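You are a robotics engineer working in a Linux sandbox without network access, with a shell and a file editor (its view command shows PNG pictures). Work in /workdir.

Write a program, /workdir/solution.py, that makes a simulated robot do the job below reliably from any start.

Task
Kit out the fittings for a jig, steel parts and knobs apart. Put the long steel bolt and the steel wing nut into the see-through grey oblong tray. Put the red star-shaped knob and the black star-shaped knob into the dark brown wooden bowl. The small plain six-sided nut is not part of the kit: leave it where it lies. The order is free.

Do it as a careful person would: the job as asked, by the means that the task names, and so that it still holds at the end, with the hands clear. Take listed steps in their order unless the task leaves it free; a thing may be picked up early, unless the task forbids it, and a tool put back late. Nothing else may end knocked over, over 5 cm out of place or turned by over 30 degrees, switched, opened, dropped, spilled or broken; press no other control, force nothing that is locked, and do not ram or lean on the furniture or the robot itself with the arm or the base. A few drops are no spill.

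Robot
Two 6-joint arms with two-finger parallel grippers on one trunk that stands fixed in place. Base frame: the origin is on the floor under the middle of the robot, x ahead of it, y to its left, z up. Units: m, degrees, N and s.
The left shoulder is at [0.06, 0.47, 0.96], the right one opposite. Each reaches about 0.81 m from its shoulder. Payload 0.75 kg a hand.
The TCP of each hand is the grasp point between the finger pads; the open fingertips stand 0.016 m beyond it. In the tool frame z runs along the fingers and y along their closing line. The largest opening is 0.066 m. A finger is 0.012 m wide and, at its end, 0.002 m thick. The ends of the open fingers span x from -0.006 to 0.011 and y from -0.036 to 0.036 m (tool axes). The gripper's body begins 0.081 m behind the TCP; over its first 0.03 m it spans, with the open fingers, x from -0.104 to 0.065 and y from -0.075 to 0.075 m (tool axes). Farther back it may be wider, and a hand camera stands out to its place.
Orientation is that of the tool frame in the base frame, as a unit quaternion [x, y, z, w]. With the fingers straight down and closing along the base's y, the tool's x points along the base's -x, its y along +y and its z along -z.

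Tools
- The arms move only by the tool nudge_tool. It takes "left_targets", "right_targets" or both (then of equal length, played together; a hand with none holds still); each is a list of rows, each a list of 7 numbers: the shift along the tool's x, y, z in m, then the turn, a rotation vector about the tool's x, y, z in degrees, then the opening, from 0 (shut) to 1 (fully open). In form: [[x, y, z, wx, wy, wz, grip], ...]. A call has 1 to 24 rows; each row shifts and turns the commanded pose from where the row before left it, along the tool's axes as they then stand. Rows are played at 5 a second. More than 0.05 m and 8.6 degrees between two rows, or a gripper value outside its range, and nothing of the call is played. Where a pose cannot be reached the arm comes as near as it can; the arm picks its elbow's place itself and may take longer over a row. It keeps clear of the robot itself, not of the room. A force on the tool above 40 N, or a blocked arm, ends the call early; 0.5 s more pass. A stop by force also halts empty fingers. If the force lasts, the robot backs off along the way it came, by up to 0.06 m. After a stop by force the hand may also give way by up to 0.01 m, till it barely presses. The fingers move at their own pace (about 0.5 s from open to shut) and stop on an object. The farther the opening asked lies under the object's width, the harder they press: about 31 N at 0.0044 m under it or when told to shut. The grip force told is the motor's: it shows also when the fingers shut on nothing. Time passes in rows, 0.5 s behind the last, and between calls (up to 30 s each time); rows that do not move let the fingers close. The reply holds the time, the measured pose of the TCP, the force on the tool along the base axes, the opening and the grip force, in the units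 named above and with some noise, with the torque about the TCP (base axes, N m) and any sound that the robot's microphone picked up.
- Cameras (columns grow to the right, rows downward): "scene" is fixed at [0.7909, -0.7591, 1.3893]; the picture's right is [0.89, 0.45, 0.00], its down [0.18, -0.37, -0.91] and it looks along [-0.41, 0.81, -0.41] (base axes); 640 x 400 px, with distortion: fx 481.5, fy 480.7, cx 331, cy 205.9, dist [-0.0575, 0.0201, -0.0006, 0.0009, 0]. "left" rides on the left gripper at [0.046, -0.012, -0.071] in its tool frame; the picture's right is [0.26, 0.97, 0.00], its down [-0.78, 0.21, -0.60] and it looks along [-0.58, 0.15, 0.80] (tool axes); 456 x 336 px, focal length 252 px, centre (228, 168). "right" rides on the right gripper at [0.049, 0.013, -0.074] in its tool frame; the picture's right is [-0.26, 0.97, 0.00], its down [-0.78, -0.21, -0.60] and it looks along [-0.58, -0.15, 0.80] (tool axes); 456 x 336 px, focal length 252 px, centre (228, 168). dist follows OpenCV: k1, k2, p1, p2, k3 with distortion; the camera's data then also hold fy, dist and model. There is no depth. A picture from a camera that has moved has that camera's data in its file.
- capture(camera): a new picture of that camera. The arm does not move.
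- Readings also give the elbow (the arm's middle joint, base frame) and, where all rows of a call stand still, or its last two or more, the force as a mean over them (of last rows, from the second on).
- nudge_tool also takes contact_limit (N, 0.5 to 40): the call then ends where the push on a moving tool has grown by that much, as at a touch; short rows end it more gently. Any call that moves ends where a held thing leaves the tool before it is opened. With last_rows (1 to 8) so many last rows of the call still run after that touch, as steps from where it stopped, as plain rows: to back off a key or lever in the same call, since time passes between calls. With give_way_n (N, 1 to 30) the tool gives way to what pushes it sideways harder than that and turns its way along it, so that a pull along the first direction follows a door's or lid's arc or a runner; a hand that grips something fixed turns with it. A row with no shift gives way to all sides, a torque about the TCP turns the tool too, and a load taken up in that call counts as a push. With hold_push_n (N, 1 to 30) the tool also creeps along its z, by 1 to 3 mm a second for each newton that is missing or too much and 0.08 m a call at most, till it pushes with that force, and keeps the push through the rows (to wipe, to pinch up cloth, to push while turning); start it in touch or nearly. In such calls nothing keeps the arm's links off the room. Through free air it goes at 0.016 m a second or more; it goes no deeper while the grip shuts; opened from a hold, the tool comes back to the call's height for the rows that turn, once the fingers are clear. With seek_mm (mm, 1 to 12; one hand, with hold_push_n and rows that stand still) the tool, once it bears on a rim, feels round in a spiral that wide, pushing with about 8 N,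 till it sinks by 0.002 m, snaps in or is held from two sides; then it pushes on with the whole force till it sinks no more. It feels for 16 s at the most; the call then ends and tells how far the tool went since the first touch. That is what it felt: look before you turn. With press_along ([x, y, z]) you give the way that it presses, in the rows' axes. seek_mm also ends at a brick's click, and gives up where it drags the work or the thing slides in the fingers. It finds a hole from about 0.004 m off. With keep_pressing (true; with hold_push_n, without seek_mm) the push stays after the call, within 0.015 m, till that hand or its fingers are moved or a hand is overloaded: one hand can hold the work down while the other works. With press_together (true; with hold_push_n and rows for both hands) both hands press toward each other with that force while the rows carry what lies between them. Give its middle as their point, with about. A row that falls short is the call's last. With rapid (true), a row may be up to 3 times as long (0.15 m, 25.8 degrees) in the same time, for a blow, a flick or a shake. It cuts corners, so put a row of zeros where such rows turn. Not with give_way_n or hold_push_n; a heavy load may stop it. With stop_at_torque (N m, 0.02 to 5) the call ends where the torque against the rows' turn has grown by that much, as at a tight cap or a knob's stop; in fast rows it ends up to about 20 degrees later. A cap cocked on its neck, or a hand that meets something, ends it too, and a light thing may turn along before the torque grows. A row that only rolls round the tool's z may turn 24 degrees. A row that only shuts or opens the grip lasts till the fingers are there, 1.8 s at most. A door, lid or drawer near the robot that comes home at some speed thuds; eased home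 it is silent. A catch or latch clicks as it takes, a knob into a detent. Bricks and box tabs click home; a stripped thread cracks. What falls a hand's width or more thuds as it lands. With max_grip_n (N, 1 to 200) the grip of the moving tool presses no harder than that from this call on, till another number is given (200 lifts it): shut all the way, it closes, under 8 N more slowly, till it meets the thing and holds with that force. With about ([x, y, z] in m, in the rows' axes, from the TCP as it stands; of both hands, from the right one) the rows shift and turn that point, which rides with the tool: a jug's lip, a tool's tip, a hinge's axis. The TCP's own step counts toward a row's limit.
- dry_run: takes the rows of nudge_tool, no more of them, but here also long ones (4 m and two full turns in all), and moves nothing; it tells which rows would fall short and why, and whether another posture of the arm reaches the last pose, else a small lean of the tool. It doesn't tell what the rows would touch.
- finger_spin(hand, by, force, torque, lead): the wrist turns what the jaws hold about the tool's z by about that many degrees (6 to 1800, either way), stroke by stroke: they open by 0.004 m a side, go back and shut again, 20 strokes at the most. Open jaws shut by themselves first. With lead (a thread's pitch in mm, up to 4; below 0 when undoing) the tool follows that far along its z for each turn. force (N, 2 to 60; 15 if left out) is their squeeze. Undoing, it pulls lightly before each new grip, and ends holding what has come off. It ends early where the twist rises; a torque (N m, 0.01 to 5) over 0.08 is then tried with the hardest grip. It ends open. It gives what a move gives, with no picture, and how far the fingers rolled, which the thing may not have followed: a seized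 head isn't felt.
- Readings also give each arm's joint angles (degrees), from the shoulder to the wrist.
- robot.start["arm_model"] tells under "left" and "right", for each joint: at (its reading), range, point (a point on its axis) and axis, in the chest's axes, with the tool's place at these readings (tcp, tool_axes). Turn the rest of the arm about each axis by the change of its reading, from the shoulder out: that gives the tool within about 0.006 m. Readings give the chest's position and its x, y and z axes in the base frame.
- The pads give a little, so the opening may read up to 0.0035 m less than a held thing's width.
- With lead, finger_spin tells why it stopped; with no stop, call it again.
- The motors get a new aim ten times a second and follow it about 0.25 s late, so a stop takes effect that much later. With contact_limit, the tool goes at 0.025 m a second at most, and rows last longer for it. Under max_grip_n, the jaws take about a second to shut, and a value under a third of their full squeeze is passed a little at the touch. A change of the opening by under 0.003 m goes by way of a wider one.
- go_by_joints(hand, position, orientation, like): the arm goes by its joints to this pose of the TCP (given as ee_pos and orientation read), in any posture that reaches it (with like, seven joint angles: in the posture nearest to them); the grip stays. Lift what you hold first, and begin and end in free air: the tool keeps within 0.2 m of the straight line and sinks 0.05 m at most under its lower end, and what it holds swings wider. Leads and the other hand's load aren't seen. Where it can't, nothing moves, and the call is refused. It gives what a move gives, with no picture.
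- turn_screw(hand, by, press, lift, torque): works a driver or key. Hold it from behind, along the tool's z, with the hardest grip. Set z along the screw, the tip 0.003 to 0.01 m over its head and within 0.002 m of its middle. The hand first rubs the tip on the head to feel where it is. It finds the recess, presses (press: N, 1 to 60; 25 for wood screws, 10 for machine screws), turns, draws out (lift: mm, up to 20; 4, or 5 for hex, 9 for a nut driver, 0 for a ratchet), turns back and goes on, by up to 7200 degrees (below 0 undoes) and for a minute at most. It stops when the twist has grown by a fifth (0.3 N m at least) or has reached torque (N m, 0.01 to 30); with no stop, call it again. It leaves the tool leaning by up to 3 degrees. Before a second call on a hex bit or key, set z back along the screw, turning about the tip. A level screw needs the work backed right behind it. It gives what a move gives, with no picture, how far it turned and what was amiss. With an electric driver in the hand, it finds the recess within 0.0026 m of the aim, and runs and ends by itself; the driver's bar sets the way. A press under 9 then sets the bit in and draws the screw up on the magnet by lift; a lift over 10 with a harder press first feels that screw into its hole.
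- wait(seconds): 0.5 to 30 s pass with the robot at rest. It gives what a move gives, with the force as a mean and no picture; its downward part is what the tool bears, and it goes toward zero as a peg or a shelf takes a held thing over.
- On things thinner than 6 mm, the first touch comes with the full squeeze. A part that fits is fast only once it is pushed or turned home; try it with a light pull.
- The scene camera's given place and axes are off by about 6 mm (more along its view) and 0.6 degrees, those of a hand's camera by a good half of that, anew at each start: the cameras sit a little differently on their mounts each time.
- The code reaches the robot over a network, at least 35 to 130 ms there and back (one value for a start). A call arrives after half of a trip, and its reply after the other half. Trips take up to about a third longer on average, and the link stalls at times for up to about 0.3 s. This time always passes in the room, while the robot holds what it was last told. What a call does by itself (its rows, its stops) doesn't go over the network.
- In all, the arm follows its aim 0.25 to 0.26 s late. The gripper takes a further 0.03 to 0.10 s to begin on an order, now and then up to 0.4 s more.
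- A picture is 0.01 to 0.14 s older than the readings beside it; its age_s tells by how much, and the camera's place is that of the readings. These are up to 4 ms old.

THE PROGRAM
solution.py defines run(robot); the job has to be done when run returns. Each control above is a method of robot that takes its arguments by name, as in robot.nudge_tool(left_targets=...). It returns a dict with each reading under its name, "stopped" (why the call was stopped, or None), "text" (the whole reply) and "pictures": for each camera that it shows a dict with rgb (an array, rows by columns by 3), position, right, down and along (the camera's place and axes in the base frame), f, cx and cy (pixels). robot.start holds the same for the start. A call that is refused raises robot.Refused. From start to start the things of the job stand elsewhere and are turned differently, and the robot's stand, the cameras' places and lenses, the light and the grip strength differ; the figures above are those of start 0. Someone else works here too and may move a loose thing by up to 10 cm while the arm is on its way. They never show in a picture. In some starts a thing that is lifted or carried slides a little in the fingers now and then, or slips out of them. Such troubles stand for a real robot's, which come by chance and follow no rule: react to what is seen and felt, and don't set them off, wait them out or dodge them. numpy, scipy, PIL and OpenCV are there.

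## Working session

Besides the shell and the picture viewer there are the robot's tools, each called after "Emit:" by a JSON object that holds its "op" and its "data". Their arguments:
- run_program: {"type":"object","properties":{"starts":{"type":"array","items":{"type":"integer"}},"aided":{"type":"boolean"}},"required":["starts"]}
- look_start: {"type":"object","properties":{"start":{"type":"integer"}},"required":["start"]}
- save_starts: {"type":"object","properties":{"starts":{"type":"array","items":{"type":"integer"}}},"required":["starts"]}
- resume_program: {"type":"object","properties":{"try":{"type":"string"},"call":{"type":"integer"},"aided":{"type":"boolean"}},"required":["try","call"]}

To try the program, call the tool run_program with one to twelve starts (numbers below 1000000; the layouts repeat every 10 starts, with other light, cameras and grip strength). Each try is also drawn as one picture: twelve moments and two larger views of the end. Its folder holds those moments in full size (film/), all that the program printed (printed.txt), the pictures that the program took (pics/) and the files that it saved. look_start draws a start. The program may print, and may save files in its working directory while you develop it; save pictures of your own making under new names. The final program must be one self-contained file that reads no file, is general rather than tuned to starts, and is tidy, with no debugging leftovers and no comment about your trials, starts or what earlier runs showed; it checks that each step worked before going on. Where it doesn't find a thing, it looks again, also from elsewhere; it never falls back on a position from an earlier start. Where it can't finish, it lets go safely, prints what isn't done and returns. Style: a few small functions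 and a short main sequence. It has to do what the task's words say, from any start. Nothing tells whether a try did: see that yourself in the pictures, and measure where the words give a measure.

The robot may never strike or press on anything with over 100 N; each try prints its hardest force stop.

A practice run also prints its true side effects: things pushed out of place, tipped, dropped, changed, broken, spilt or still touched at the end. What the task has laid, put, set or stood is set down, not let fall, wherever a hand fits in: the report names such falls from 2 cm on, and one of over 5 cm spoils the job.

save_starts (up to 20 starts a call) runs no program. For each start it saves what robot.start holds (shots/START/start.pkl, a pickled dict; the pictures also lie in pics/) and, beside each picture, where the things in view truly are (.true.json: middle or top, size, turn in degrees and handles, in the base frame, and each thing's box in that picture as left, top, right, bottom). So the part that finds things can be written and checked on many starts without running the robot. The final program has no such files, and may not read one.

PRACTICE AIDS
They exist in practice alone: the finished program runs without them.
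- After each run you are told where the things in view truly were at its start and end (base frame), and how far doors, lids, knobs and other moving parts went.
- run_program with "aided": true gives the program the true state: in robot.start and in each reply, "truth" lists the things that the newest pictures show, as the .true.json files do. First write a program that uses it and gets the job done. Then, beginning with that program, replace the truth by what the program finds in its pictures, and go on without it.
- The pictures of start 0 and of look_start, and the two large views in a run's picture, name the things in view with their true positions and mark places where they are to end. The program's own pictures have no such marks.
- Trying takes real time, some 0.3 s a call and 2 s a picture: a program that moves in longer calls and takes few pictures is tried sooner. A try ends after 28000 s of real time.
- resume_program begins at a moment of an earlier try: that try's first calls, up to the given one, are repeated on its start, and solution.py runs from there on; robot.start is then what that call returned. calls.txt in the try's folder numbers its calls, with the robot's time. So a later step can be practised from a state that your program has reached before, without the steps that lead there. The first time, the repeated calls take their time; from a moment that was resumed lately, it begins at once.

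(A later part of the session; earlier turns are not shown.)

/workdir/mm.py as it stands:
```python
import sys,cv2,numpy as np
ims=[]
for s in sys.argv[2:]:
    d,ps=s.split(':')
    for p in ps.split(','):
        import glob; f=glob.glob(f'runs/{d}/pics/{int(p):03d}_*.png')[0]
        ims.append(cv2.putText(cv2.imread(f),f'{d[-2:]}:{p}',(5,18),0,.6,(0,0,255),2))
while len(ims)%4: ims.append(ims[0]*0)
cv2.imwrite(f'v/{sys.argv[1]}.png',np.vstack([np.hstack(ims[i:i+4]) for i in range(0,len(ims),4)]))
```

Emit:
{"op": "run_program", "data": {"starts": [64,65,66,67,68]}}

```text
start 64: the program ran to its end; ended at 250 s after 202 calls; force stops 1, the hardest at 40 N; side effects: none; picture: runs/032_start64/film.png
truly, at the start (base frame, m): bolt middle [0.411, -0.401, 0.939], turned -48.0 degrees; clear parts tray middle [0.453, -0.252, 0.947], turned -153.0 degrees; wing nut middle [0.612, -0.248, 0.94], turned 146.0 degrees; star knob middle [0.369, 0.185, 0.95], turned -131.0 degrees; turned walnut bowl middle [0.406, -0.033, 0.957], turned -17.0 degrees; star knob middle [0.504, 0.178, 0.95], turned 10.0 degrees; spare bar lamp middle [0.528, 0.667, 0.941], turned -172.0 degrees; nut middle [0.607, -0.1, 0.934], turned 180.0 degrees
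truly, at the end (base frame, m): bolt middle [0.467, -0.287, 0.942], turned 23.0 degrees; clear parts tray middle [0.451, -0.254, 0.947], turned -153.0 degrees; wing nut middle [0.451, -0.231, 0.943], turned -150.0 degrees; star knob middle [0.415, -0.045, 0.956], turned -136.0 degrees; turned walnut bowl middle [0.406, -0.034, 0.957], turned -17.0 degrees; star knob middle [0.402, -0.011, 0.963], turned 10.0 degrees; nut middle [0.607, -0.1, 0.934], turned 180.0 degrees
truly, parts that move: end chest top drawer slides from 0 (shut) to 420 (open) mm: 0 at the start, 0 to 0 on the way, 0 at the end; end chest second drawer slides from 0 (shut) to 420 (open) mm: 0 at the start, 0 to 0 on the way, 0 at the end
red knob: it is not where it was
The bolt is in the tray.
The wing nut is in the tray.
The red knob is in the bowl.
The black knob is in the bowl.

start 65: the program ran to its end; ended at 247 s after 193 calls; force stops 0; side effects: none; picture: runs/032_start65/film.png
truly, at the start (base frame, m): bolt middle [0.474, -0.334, 0.939], turned -48.0 degrees; clear parts tray middle [0.519, -0.082, 0.948], turned 93.0 degrees; wing nut middle [0.544, -0.295, 0.94], turned 58.0 degrees; star knob middle [0.553, 0.295, 0.95], turned -166.0 degrees; turned walnut bowl middle [0.488, 0.073, 0.957], turned -99.0 degrees; star knob middle [0.631, 0.297, 0.95], turned 116.0 degrees
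truly, at the end (base frame, m): bolt middle [0.473, -0.088, 0.942], turned 21.0 degrees; clear parts tray middle [0.518, -0.083, 0.948], turned 92.0 degrees; wing nut middle [0.535, -0.082, 0.943], turned 40.0 degrees; star knob middle [0.476, 0.079, 0.956], turned 148.0 degrees; turned walnut bowl middle [0.488, 0.073, 0.957], turned -99.0 degrees; star knob middle [0.511, 0.067, 0.965], turned 99.0 degrees
truly, parts that move: end chest top drawer slides from 0 (shut) to 420 (open) mm: 0 at the start, 0 to 0 on the way, 0 at the end; end chest second drawer slides from 0 (shut) to 420 (open) mm: 0 at the start, 0 to 0 on the way, 0 at the end
The bolt is in the tray.
The wing nut is in the tray.
The red knob is in the bowl.
The black knob is in the bowl.

start 66: the program ran to its end; ended at 248 s after 198 calls; force stops 0; side effects: none; picture: runs/032_start66/film.png
truly, at the start (base frame, m): bolt middle [0.369, -0.3, 0.939], turned -121.0 degrees; clear parts tray middle [0.404, -0.151, 0.948], turned -58.0 degrees; wing nut middle [0.566, -0.245, 0.94], turned -49.0 degrees; star knob middle [0.376, 0.218, 0.95], turned -40.0 degrees; turned walnut bowl middle [0.379, 0.03, 0.957], turned 180.0 degrees; star knob middle [0.479, 0.15, 0.95], turned 14.0 degrees; nut middle [0.559, -0.05, 0.934], turned 180.0 degrees
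truly, at the end (base frame, m): bolt middle [0.372, -0.172, 0.942], turned -137.0 degrees; clear parts tray middle [0.403, -0.151, 0.948], turned -58.0 degrees; wing nut middle [0.45, -0.126, 0.943], turned 39.0 degrees; star knob middle [0.389, 0.03, 0.956], turned -34.0 degrees; turned walnut bowl middle [0.379, 0.03, 0.957], turned 180.0 degrees; star knob middle [0.364, 0.048, 0.969], turned 11.0 degrees; nut middle [0.559, -0.05, 0.934], turned 180.0 degrees
truly, parts that move: end chest top drawer slides from 0 (shut) to 420 (open) mm: 0 at the start, 0 to 0 on the way, 0 at the end
The bolt is in the tray.
The wing nut is in the tray.
The red knob is in the bowl.
The black knob is in the bowl.

start 67: the program ran to its end; ended at 265 s after 212 calls; force stops 0; side effects: none; picture: runs/032_start67/film.png
truly, at the start (base frame, m): bolt middle [0.455, -0.292, 0.939], turned 153.0 degrees; clear parts tray middle [0.448, -0.049, 0.947], turned 170.0 degrees; wing nut middle [0.6, -0.167, 0.94], turned 7.0 degrees; star knob middle [0.512, 0.36, 0.95], turned -39.0 degrees; turned walnut bowl middle [0.506, 0.142, 0.957], turned 94.0 degrees; star knob middle [0.745, 0.245, 0.95], turned -25.0 degrees; end chest top drawer middle [0.514, -0.38, 0.785], slid to 0.0 (shut 0.0, open 0.42)
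truly, at the end (base frame, m): bolt middle [0.443, -0.084, 0.942], turned -136.0 degrees; clear parts tray middle [0.448, -0.049, 0.947], turned 170.0 degrees; star knob middle [0.517, 0.135, 0.956], turned -59.0 degrees; turned walnut bowl middle [0.506, 0.142, 0.957], turned 94.0 degrees; star knob middle [0.488, 0.159, 0.965], turned -47.0 degrees; end chest top drawer middle [0.514, -0.38, 0.785], slid to 0.0 (shut 0.0, open 0.42)
truly, parts that move: end chest top drawer slides from 0 (shut) to 420 (open) mm: 0 at the start, 0 to 0 on the way, 0 at the end; end chest second drawer slides from 0 (shut) to 420 (open) mm: 0 at the start, 0 to 0 on the way, 0 at the end; end chest third drawer slides from 0 (shut) to 420 (open) mm: 0 at the start, 0 to 0 on the way, 0 at the end
bolt: it is not where it was
The bolt is in the tray.
The wing nut is in the tray.
The red knob is in the bowl.
The black knob is in the bowl.

start 68: the program ran to its end; ended at 253 s after 206 calls; force stops 1, the hardest at 40 N; side effects: none; picture: runs/032_start68/film.png
truly, at the start (base frame, m): bolt middle [0.485, -0.358, 0.939], turned -124.0 degrees; clear parts tray middle [0.403, -0.12, 0.948], turned -120.0 degrees; wing nut middle [0.424, -0.275, 0.94], turned -156.0 degrees; star knob middle [0.368, 0.223, 0.95], turned -146.0 degrees; turned walnut bowl middle [0.533, 0.088, 0.957], turned 83.0 degrees; star knob middle [0.622, 0.282, 0.95], turned 10.0 degrees; spare bar lamp middle [0.528, 0.767, 0.941], turned -172.0 degrees
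truly, at the end (base frame, m): bolt middle [0.432, -0.146, 0.942], turned -140.0 degrees; clear parts tray middle [0.407, -0.124, 0.948], turned -120.0 degrees; wing nut middle [0.396, -0.106, 0.943], turned -133.0 degrees; star knob middle [0.526, 0.1, 0.956], turned -154.0 degrees; turned walnut bowl middle [0.533, 0.088, 0.957], turned 83.0 degrees; star knob middle [0.553, 0.069, 0.964], turned -8.0 degrees
truly, parts that move: end chest top drawer slides from 0 (shut) to 420 (open) mm: 0 at the start, 0 to 0 on the way, 0 at the end; end chest second drawer slides from 0 (shut) to 420 (open) mm: 0 at the start, 0 to 0 on the way, 0 at the end
The bolt is in the tray.
The wing nut is in the tray.
The red knob is in the bowl.
The black knob is in the bowl.
```

Emit:
{"op": "run_program", "data": {"starts": [69,70,71,72,73]}}

```text
start 69: the program ran to its end; ended at 277 s after 223 calls; force stops 0; side effects: none; picture: runs/033_start69/film.png
truly, at the start (base frame, m): bolt middle [0.615, -0.397, 0.939], turned 148.0 degrees; clear parts tray middle [0.526, -0.193, 0.947], turned 102.0 degrees; wing nut middle [0.523, -0.378, 0.94], turned 122.0 degrees; star knob middle [0.457, 0.187, 0.95], turned -79.0 degrees; turned walnut bowl middle [0.44, -0.01, 0.957], turned 112.0 degrees; star knob middle [0.624, 0.203, 0.95], turned 12.0 degrees; spare bar lamp middle [0.528, 0.767, 0.941], turned -172.0 degrees
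truly, at the end (base frame, m): bolt middle [0.541, -0.198, 0.942], turned -152.0 degrees; clear parts tray middle [0.525, -0.195, 0.947], turned 102.0 degrees; wing nut middle [0.472, -0.211, 0.943], turned -170.0 degrees; star knob middle [0.45, -0.021, 0.956], turned -92.0 degrees; turned walnut bowl middle [0.44, -0.011, 0.957], turned 112.0 degrees; star knob middle [0.419, -0.002, 0.964], turned -20.0 degrees
truly, parts that move: end chest top drawer slides from 0 (shut) to 420 (open) mm: 0 at the start, 0 to 0 on the way, 0 at the end; end chest second drawer slides from 0 (shut) to 420 (open) mm: 0 at the start, 0 to 0 on the way, 0 at the end
bolt: it is not where it was
The bolt is in the tray.
The wing nut is in the tray.
The red knob is in the bowl.
The black knob is in the bowl.

start 70: the program ran to its end; ended at 268 s after 212 calls; force stops 0; side effects: none; picture: runs/033_start70/film.png
truly, at the start (base frame, m): bolt middle [0.497, -0.342, 0.939], turned -45.0 degrees; clear parts tray middle [0.593, -0.165, 0.947], turned -107.0 degrees; wing nut middle [0.574, -0.279, 0.94], turned 99.0 degrees; star knob middle [0.459, 0.195, 0.95], turned -117.0 degrees; turned walnut bowl middle [0.522, 0.053, 0.957], turned -168.0 degrees; star knob middle [0.733, 0.202, 0.95], turned 113.0 degrees; spare bar lamp middle [0.528, 0.667, 0.941], turned -172.0 degrees
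truly, at the end (base frame, m): bolt middle [0.562, -0.149, 0.942], turned 52.0 degrees; clear parts tray middle [0.59, -0.162, 0.947], turned -106.0 degrees; wing nut middle [0.617, -0.157, 0.943], turned 29.0 degrees; star knob middle [0.534, 0.049, 0.956], turned -104.0 degrees; turned walnut bowl middle [0.522, 0.053, 0.957], turned -168.0 degrees; star knob middle [0.498, 0.043, 0.964], turned 107.0 degrees; spare bar lamp middle [0.528, 0.667, 0.941], turned -172.0 degrees
bolt: the tray is not where it was
The bolt is in the tray.
The wing nut is in the tray.
The red knob is in the bowl.
The black knob is in the bowl.

start 71: the program ran to its end; ended at 295 s after 237 calls; force stops 0; side effects: none; picture: runs/033_start71/film.png
truly, at the start (base frame, m): bolt middle [0.56, -0.307, 0.939], turned 88.0 degrees; clear parts tray middle [0.456, -0.003, 0.947], turned -98.0 degrees; wing nut middle [0.61, -0.059, 0.94], turned 32.0 degrees; star knob middle [0.462, 0.32, 0.95], turned -86.0 degrees; turned walnut bowl middle [0.448, 0.198, 0.957], turned -85.0 degrees; star knob middle [0.633, 0.319, 0.95], turned 127.0 degrees; end chest top drawer middle [0.514, -0.48, 0.785], slid to 0.0 (shut 0.0, open 0.42)
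truly, at the end (base frame, m): bolt middle [0.424, 0.003, 0.938], turned -127.0 degrees; clear parts tray middle [0.455, -0.003, 0.947], turned -98.0 degrees; star knob middle [0.458, 0.193, 0.956], turned -80.0 degrees; turned walnut bowl middle [0.448, 0.198, 0.957], turned -85.0 degrees; star knob middle [0.427, 0.214, 0.968], turned 110.0 degrees; end chest top drawer middle [0.514, -0.48, 0.785], slid to 0.0 (shut 0.0, open 0.42)
truly, parts that move: end chest top drawer slides from 0 (shut) to 420 (open) mm: 0 at the start, 0 to 0 on the way, 0 at the end; end chest second drawer slides from 0 (shut) to 420 (open) mm: 0 at the start, 0 to 0 on the way, 0 at the end; end chest third drawer slides from 0 (shut) to 420 (open) mm: 0 at the start, 0 to 0 on the way, 0 at the end
bolt: it slipped out of the fingers
The bolt is in the tray.
The wing nut is in the tray.
The red knob is in the bowl.
The black knob is in the bowl.

start 72: the program ran to its end; ended at 251 s after 209 calls; force stops 0; side effects: none; picture: runs/033_start72/film.png
truly, at the start (base frame, m): bolt middle [0.69, -0.302, 0.939], turned -125.0 degrees; clear parts tray middle [0.507, -0.135, 0.947], turned 134.0 degrees; wing nut middle [0.762, -0.178, 0.94], turned 154.0 degrees; star knob middle [0.557, 0.244, 0.95], turned -26.0 degrees; turned walnut bowl middle [0.695, 0.103, 0.957], turned -14.0 degrees; star knob middle [0.793, 0.255, 0.95], turned 40.0 degrees
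truly, at the end (base frame, m): bolt middle [0.484, -0.163, 0.942], turned -143.0 degrees; clear parts tray middle [0.507, -0.135, 0.947], turned 134.0 degrees; wing nut middle [0.541, -0.114, 0.943], turned 177.0 degrees; star knob middle [0.694, 0.109, 0.956], turned -35.0 degrees; turned walnut bowl middle [0.695, 0.103, 0.957], turned -14.0 degrees; star knob middle [0.673, 0.096, 0.969], turned 6.0 degrees
truly, parts that move: end chest top drawer slides from 0 (shut) to 420 (open) mm: 0 at the start, 0 to 0 on the way, 0 at the end; end chest second drawer slides from 0 (shut) to 420 (open) mm: 0 at the start, 0 to 0 on the way, 0 at the end
The bolt is in the tray.
The wing nut is in the tray.
The red knob is in the bowl.
The black knob is in the bowl.

start 73: the program ran to its end; ended at 253 s after 198 calls; force stops 0; side effects: none; picture: runs/033_start73/film.png
truly, at the start (base frame, m): bolt middle [0.528, -0.238, 0.939], turned -156.0 degrees; clear parts tray middle [0.556, -0.057, 0.947], turned 89.0 degrees; wing nut middle [0.62, -0.184, 0.94], turned 125.0 degrees; star knob middle [0.518, 0.282, 0.95], turned 180.0 degrees; turned walnut bowl middle [0.509, 0.131, 0.957], turned 159.0 degrees; star knob middle [0.683, 0.197, 0.95], turned 94.0 degrees
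truly, at the end (base frame, m): bolt middle [0.522, -0.065, 0.941], turned -160.0 degrees; clear parts tray middle [0.555, -0.056, 0.947], turned 90.0 degrees; wing nut middle [0.578, -0.046, 0.943], turned 176.0 degrees; star knob middle [0.514, 0.125, 0.956], turned 145.0 degrees; turned walnut bowl middle [0.509, 0.131, 0.957], turned 159.0 degrees; star knob middle [0.487, 0.151, 0.963], turned 94.0 degrees
truly, parts that move: narrow chest top drawer slides from 0 (shut) to 420 (open) mm: 0 at the start, 0 to 0 on the way, 0 at the end
The bolt is in the tray.
The wing nut is in the tray.
The red knob is in the bowl.
The black knob is in the bowl.
```

```bash
cd /workdir && cat > ends.py <<'EOF'
import sys,glob,json,cv2,numpy as np
rows=[]
for d in sys.argv[2:]:
    fs=sorted(glob.glob(f'runs/{d}/pics/*.png'))[-4:]
    rows.append(np.hstack([cv2.putText(cv2.imread(f),f"{d[-2:]}:{f.split('/')[-1][:-4]}",(5,18),0,.6,(0,0,255),2) for f in fs]))
cv2.imwrite(f'v/{sys.argv[1]}.png',np.vstack(rows))
EOF
python3 ends.py a 032_start64 032_start65 032_start66 032_start67 032_start68; python3 ends.py b 033_start69 033_start70 033_start71 033_start72 033_start73
```

```text
(no output)
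```

View /workdir/v/a.png

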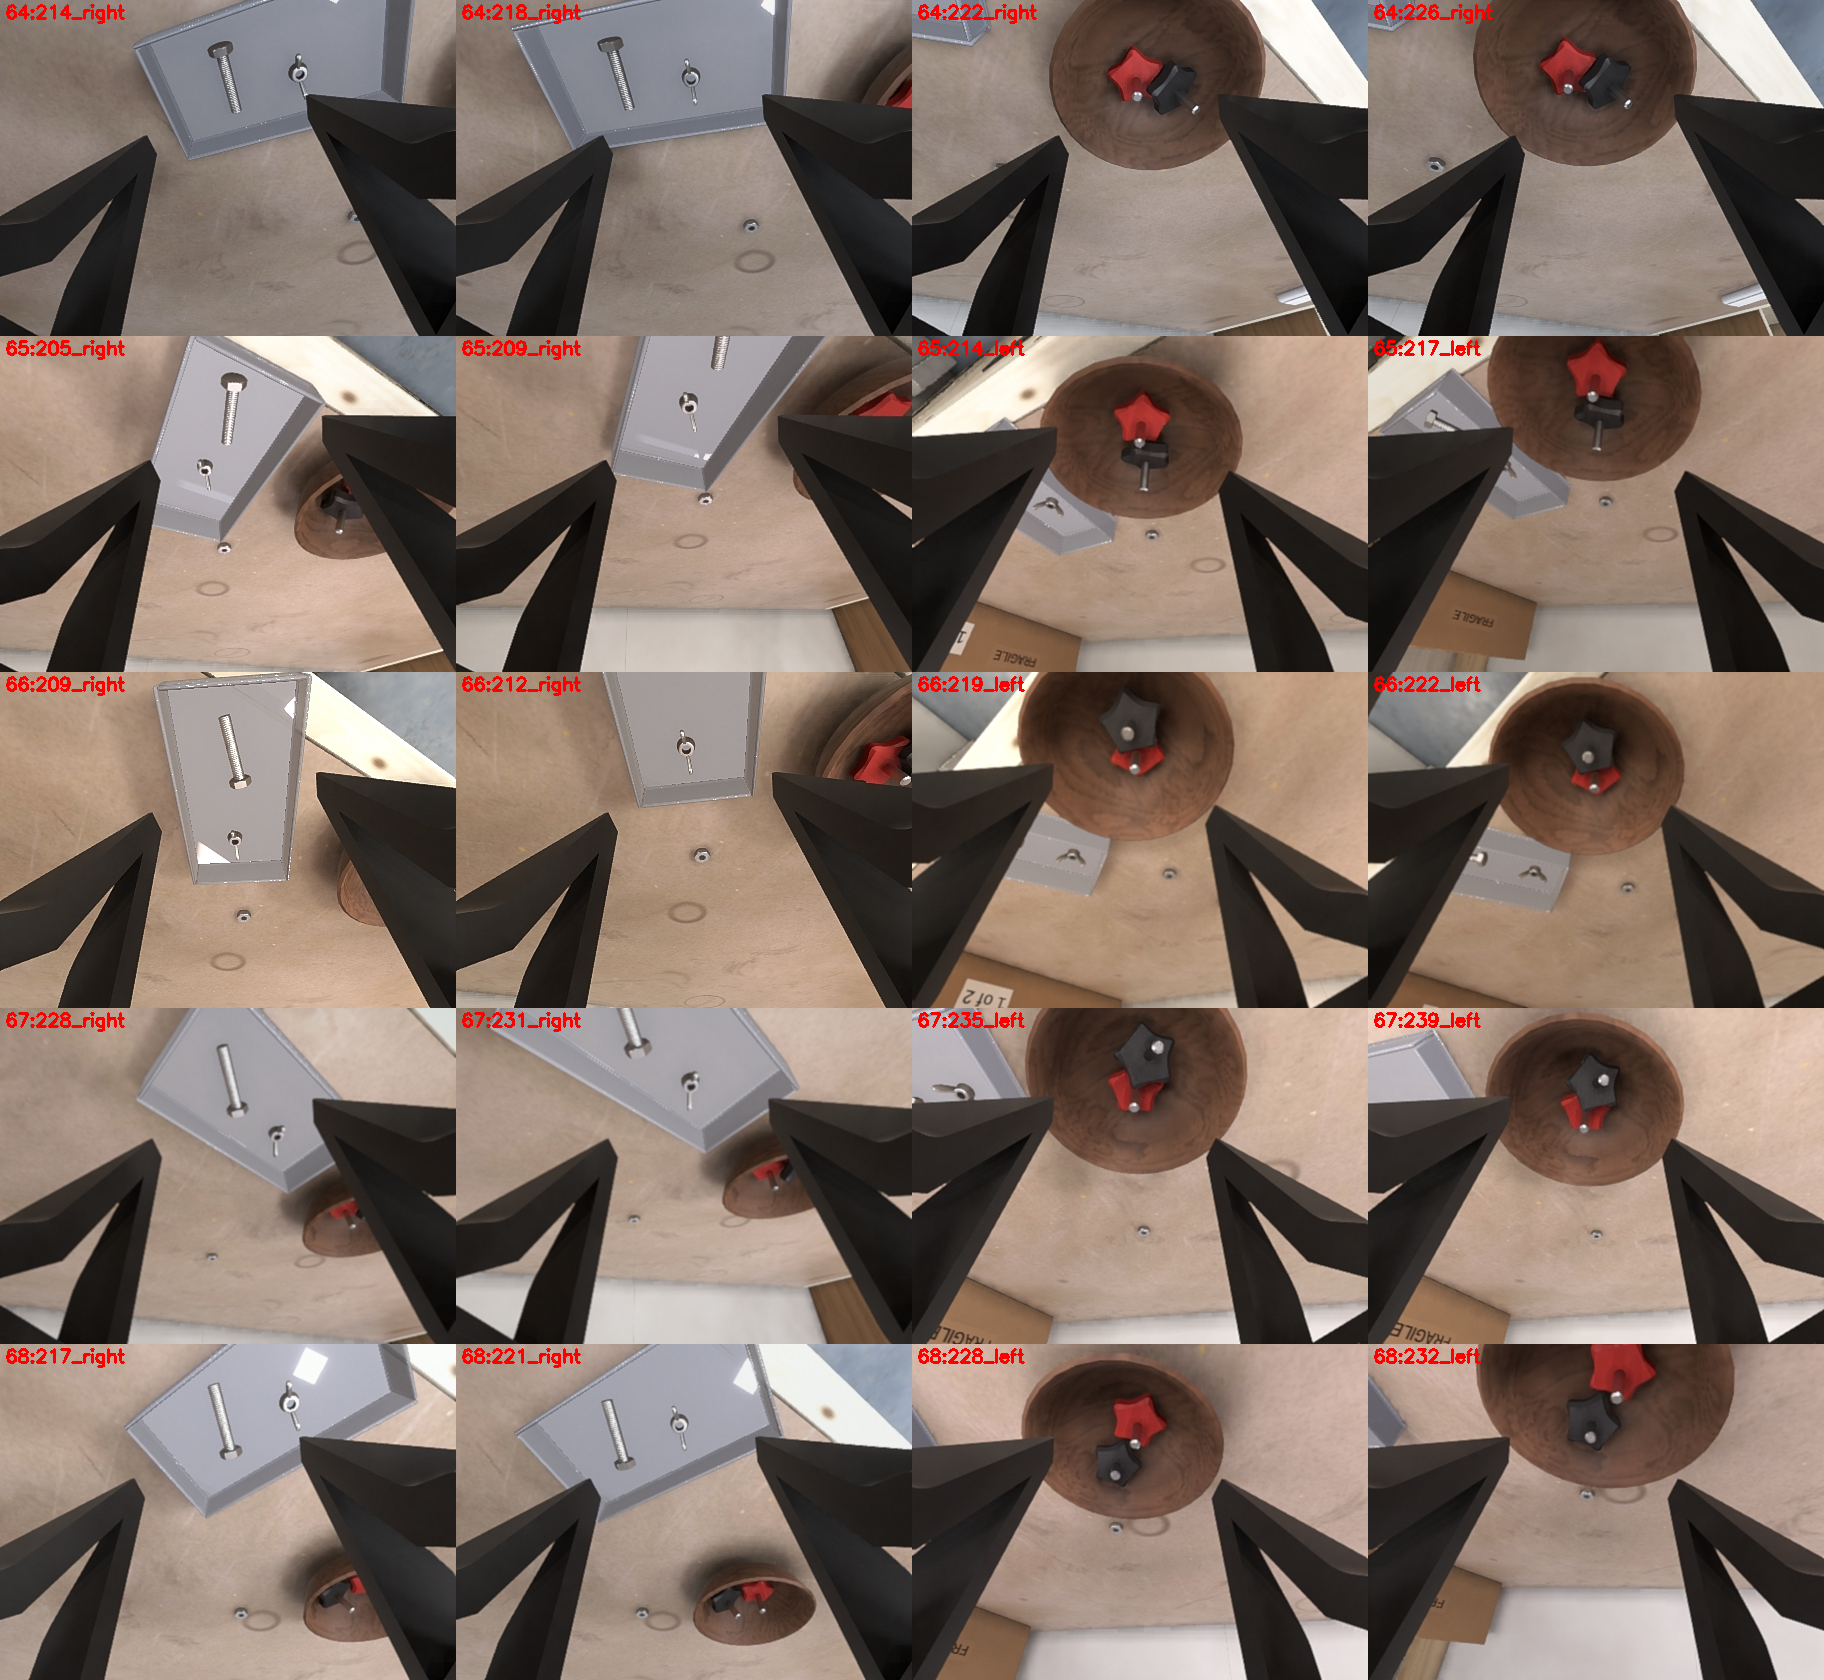

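View /workdir/v/b.png

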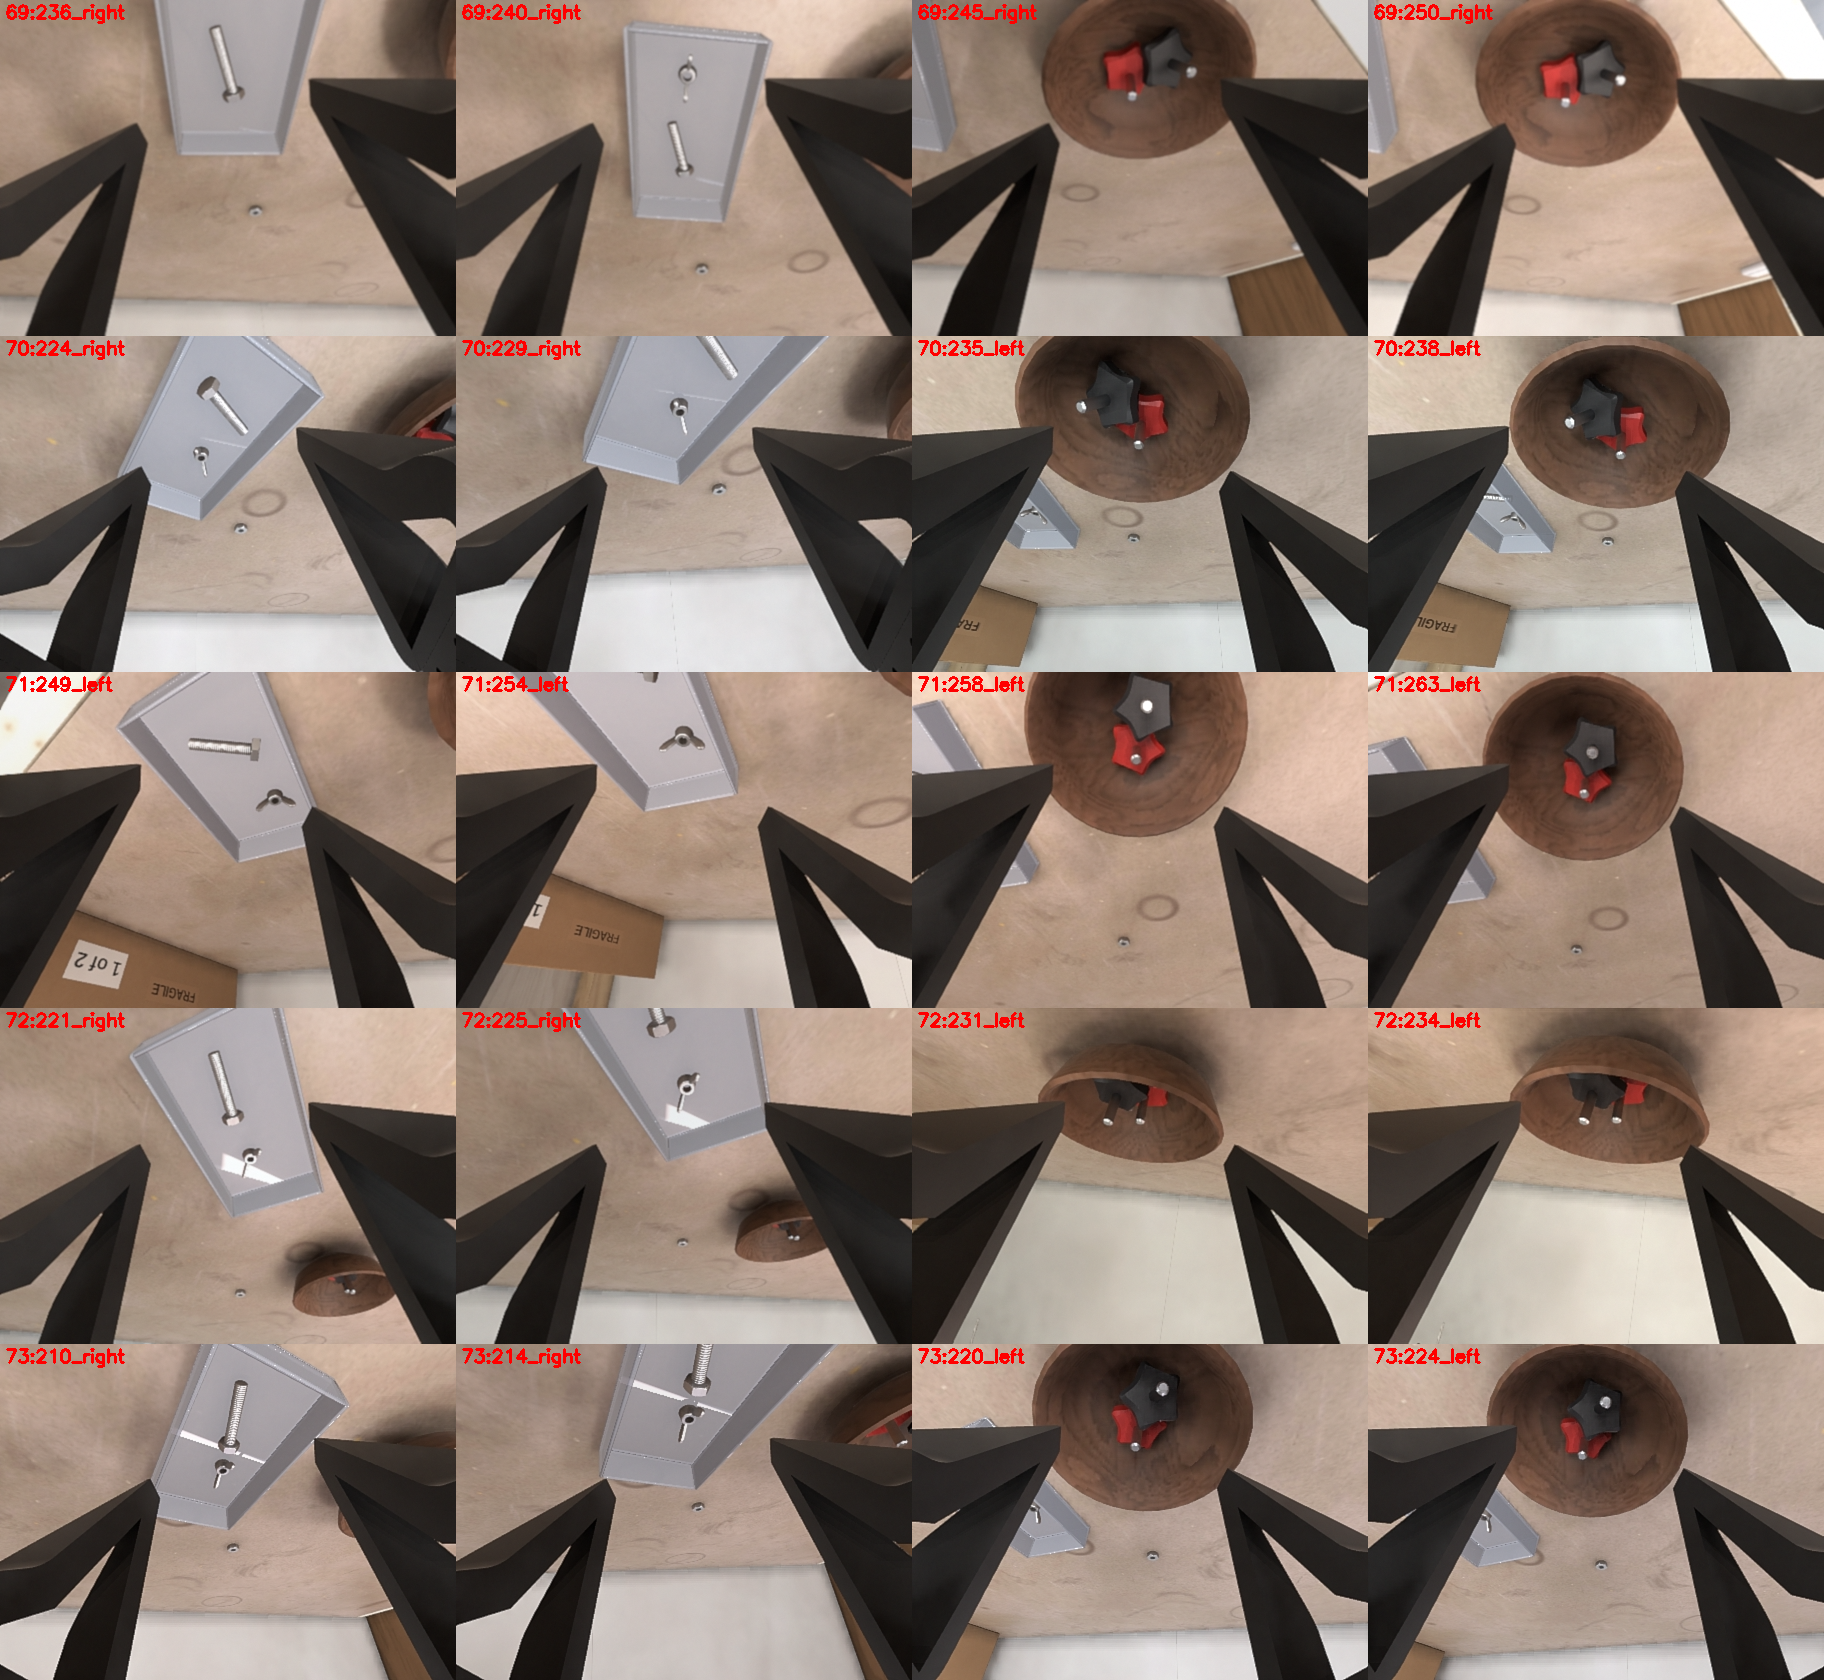

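```bash
cd /workdir && for d in 032_start64 032_start68; do echo == $d; grep -n -i -E "stop|force" runs/$d/calls.txt | cut -c1-260 | head; done; head -5 runs/033_start71/calls.txt | cut -c1-300; ls runs/033_start71; for d in 032_start64 032_start67 033_start69 033_start70 033_start71; do echo == $d; ls runs/$d/pics/*.png | xargs -n1 basename | sed 's/.png//;s/_right/r/;s/_left/l/' | tr '\n' ' '; echo; done
```

```text
== 032_start64
== 032_start68
1 2.4 s nudge_tool
2 2.4 s capture
3 4.7 s nudge_tool
4 4.7 s capture
5 7.9 s nudge_tool
calls.txt
film
film.png
pics
printed.txt
solution.py
== 032_start64
000l 000r 000_scene 002r 004r 007r 009r 012r 014r 016r 019r 022l 025l 027l 030l 032l 034l 037l 039l 048l 049r 051l 052r 054l 055r 060l 061r 068l 072l 084r 090l 091r 093l 094r 097l 098r 100l 101r 107l 111l 122r 129r 130l 133r 134l 138r 139l 141r 143l 145r 146l 150r 151l 157r 163r 172l 177r 178l 181r 182l 184r 185l 187r 188l 195r 199r 209l 214r 218r 222r 226r 
== 032_start67
000l 000r 000_scene 002r 004r 007r 009r 012r 014r 016r 019r 022l 025l 027l 030l 032l 034l 037l 039l 048l 049r 051l 052r 063r 067r 074l 075r 078l 079r 081l 082r 084l 085r 092l 098l 108r 115l 116r 119l 120r 122l 123r 126l 127r 133l 138l 149r 156r 157l 159r 160l 162r 163l 166r 167l 173r 176r 184l 190r 191l 194r 195l 197r 198l 201r 202l 210r 213r 222l 228r 231r 235l 239l 
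== 033_start69
000l 000r 000_scene 002r 005r 007r 010r 012r 014r 017r 019r 023l 025l 028l 030l 033l 035l 037l 040l 049l 050r 052l 053r 063r 070l 071r 074l 075r 077l 078r 080l 081r 089l 092l 104r 112l 113r 116l 117r 119l 120r 122l 123r 130l 134l 145r 153r 154l 156r 157l 160r 161l 167r 168l 175r 180r 188l 195r 196l 199r 200l 203r 204l 210r 211l 217r 220r 230l 236r 240r 245r 250r 
== 033_start70
000l 000r 000_scene 002r 004r 007r 009r 012r 014r 016r 019r 022l 025l 027l 030l 032l 034l 037l 039l 049l 050r 052l 053r 056l 065l 066r 069l 070r 072l 073r 075l 076r 083l 087l 099r 106l 107r 110l 111r 113l 114r 116l 117r 124l 128l 138r 145r 146l 148r 149l 152r 153l 155r 156l 164r 170r 180l 188r 189l 191r 192l 194r 195l 197r 198l 205r 208r 218l 224r 229r 235l 238l 
== 033_start71
000l 000r 000_scene 002r 004r 007r 009r 012r 014r 016r 019r 022l 025l 027l 030l 032l 034l 037l 039l 048l 049r 052l 053r 056l 057r 059l 060r 075r 082l 083r 086l 087r 089l 090r 093l 094r 105l 111l 122r 130l 131r 134l 135r 137l 138r 142l 143r 155l 158l 169r 176r 177l 179r 180l 182r 184l 186r 187l 192r 195r 203l 209r 210l 213r 214l 216r 217l 224r 225l 231r 235r 244l 249l 254l 258l 263l 
```

```bash
cd /workdir && python3 mm.py a 032_start64:130,134,139,143,032_start67:49,52,63,67 2>/dev/null || python3 mm.py a 032_start64:130,134,139,143 032_start67:49,52,63,67 033_start69:50,53,63,71 033_start70:49,52,56,65 033_start71:60,75,83,94
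```

```text
(no output)
```

View /workdir/v/a.png

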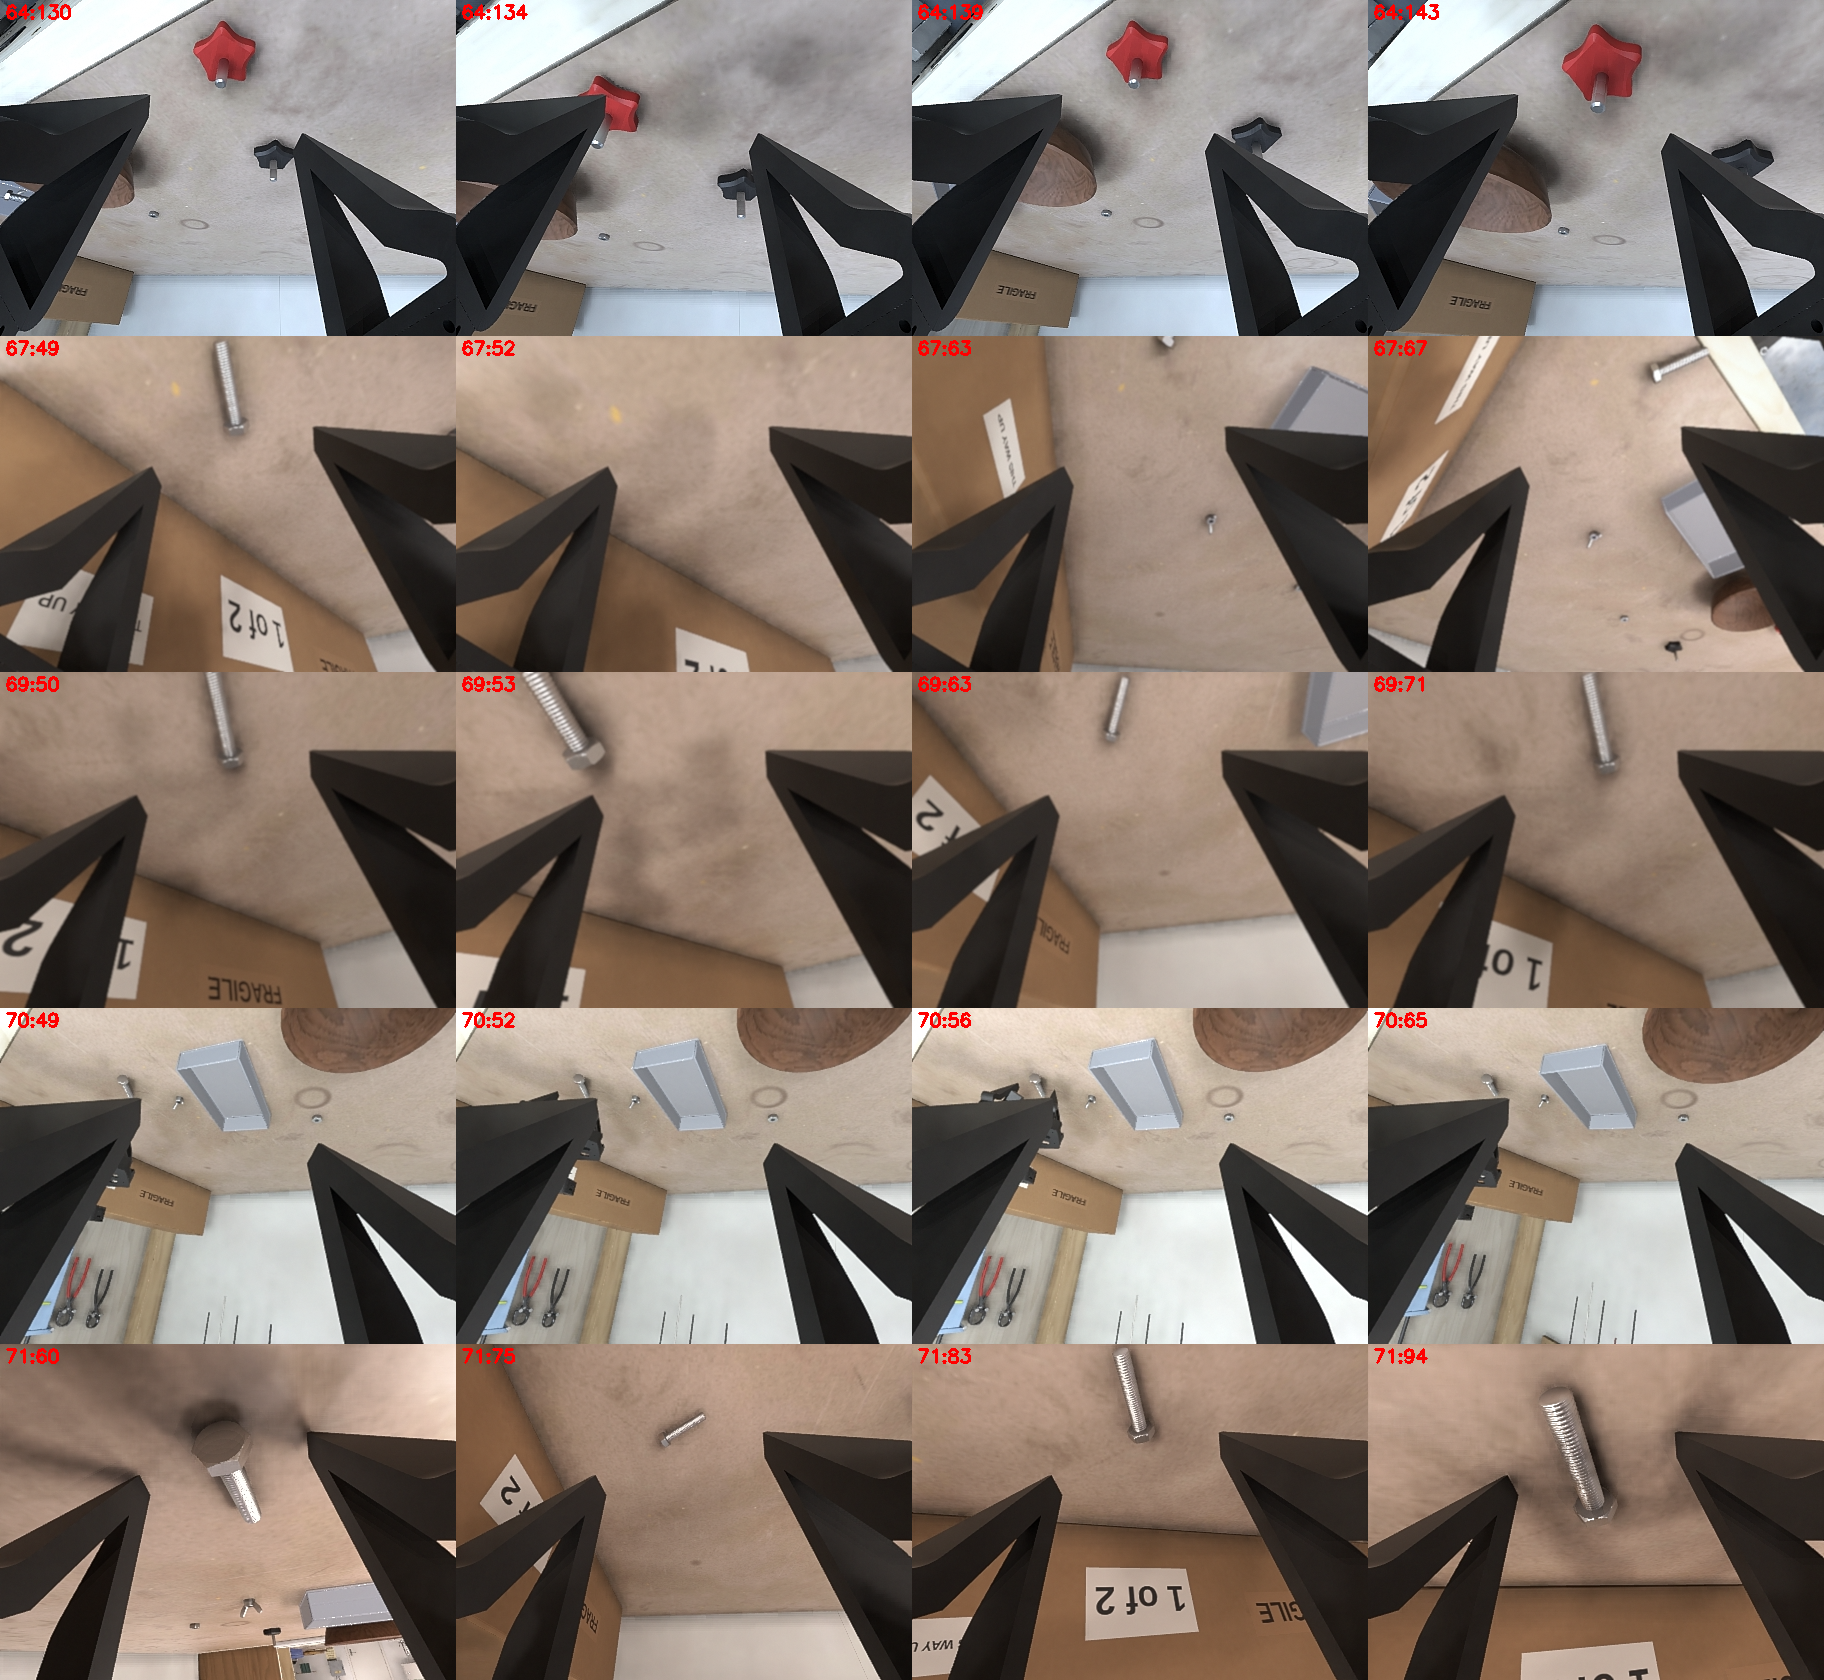

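```bash
cd /workdir && python3 - <<'EOF'
import cv2,numpy as np,glob
ims=[cv2.resize(cv2.imread(glob.glob(f'runs/033_start71/pics/{n:03d}_*.png')[0]),None,fx=2,fy=2,interpolation=cv2.INTER_CUBIC) for n in (105,111,122,249)]
cv2.imwrite('v/a.png',np.vstack([np.hstack(ims[:2]),np.hstack(ims[2:])]))
EOF
```

```text
(no output)
```

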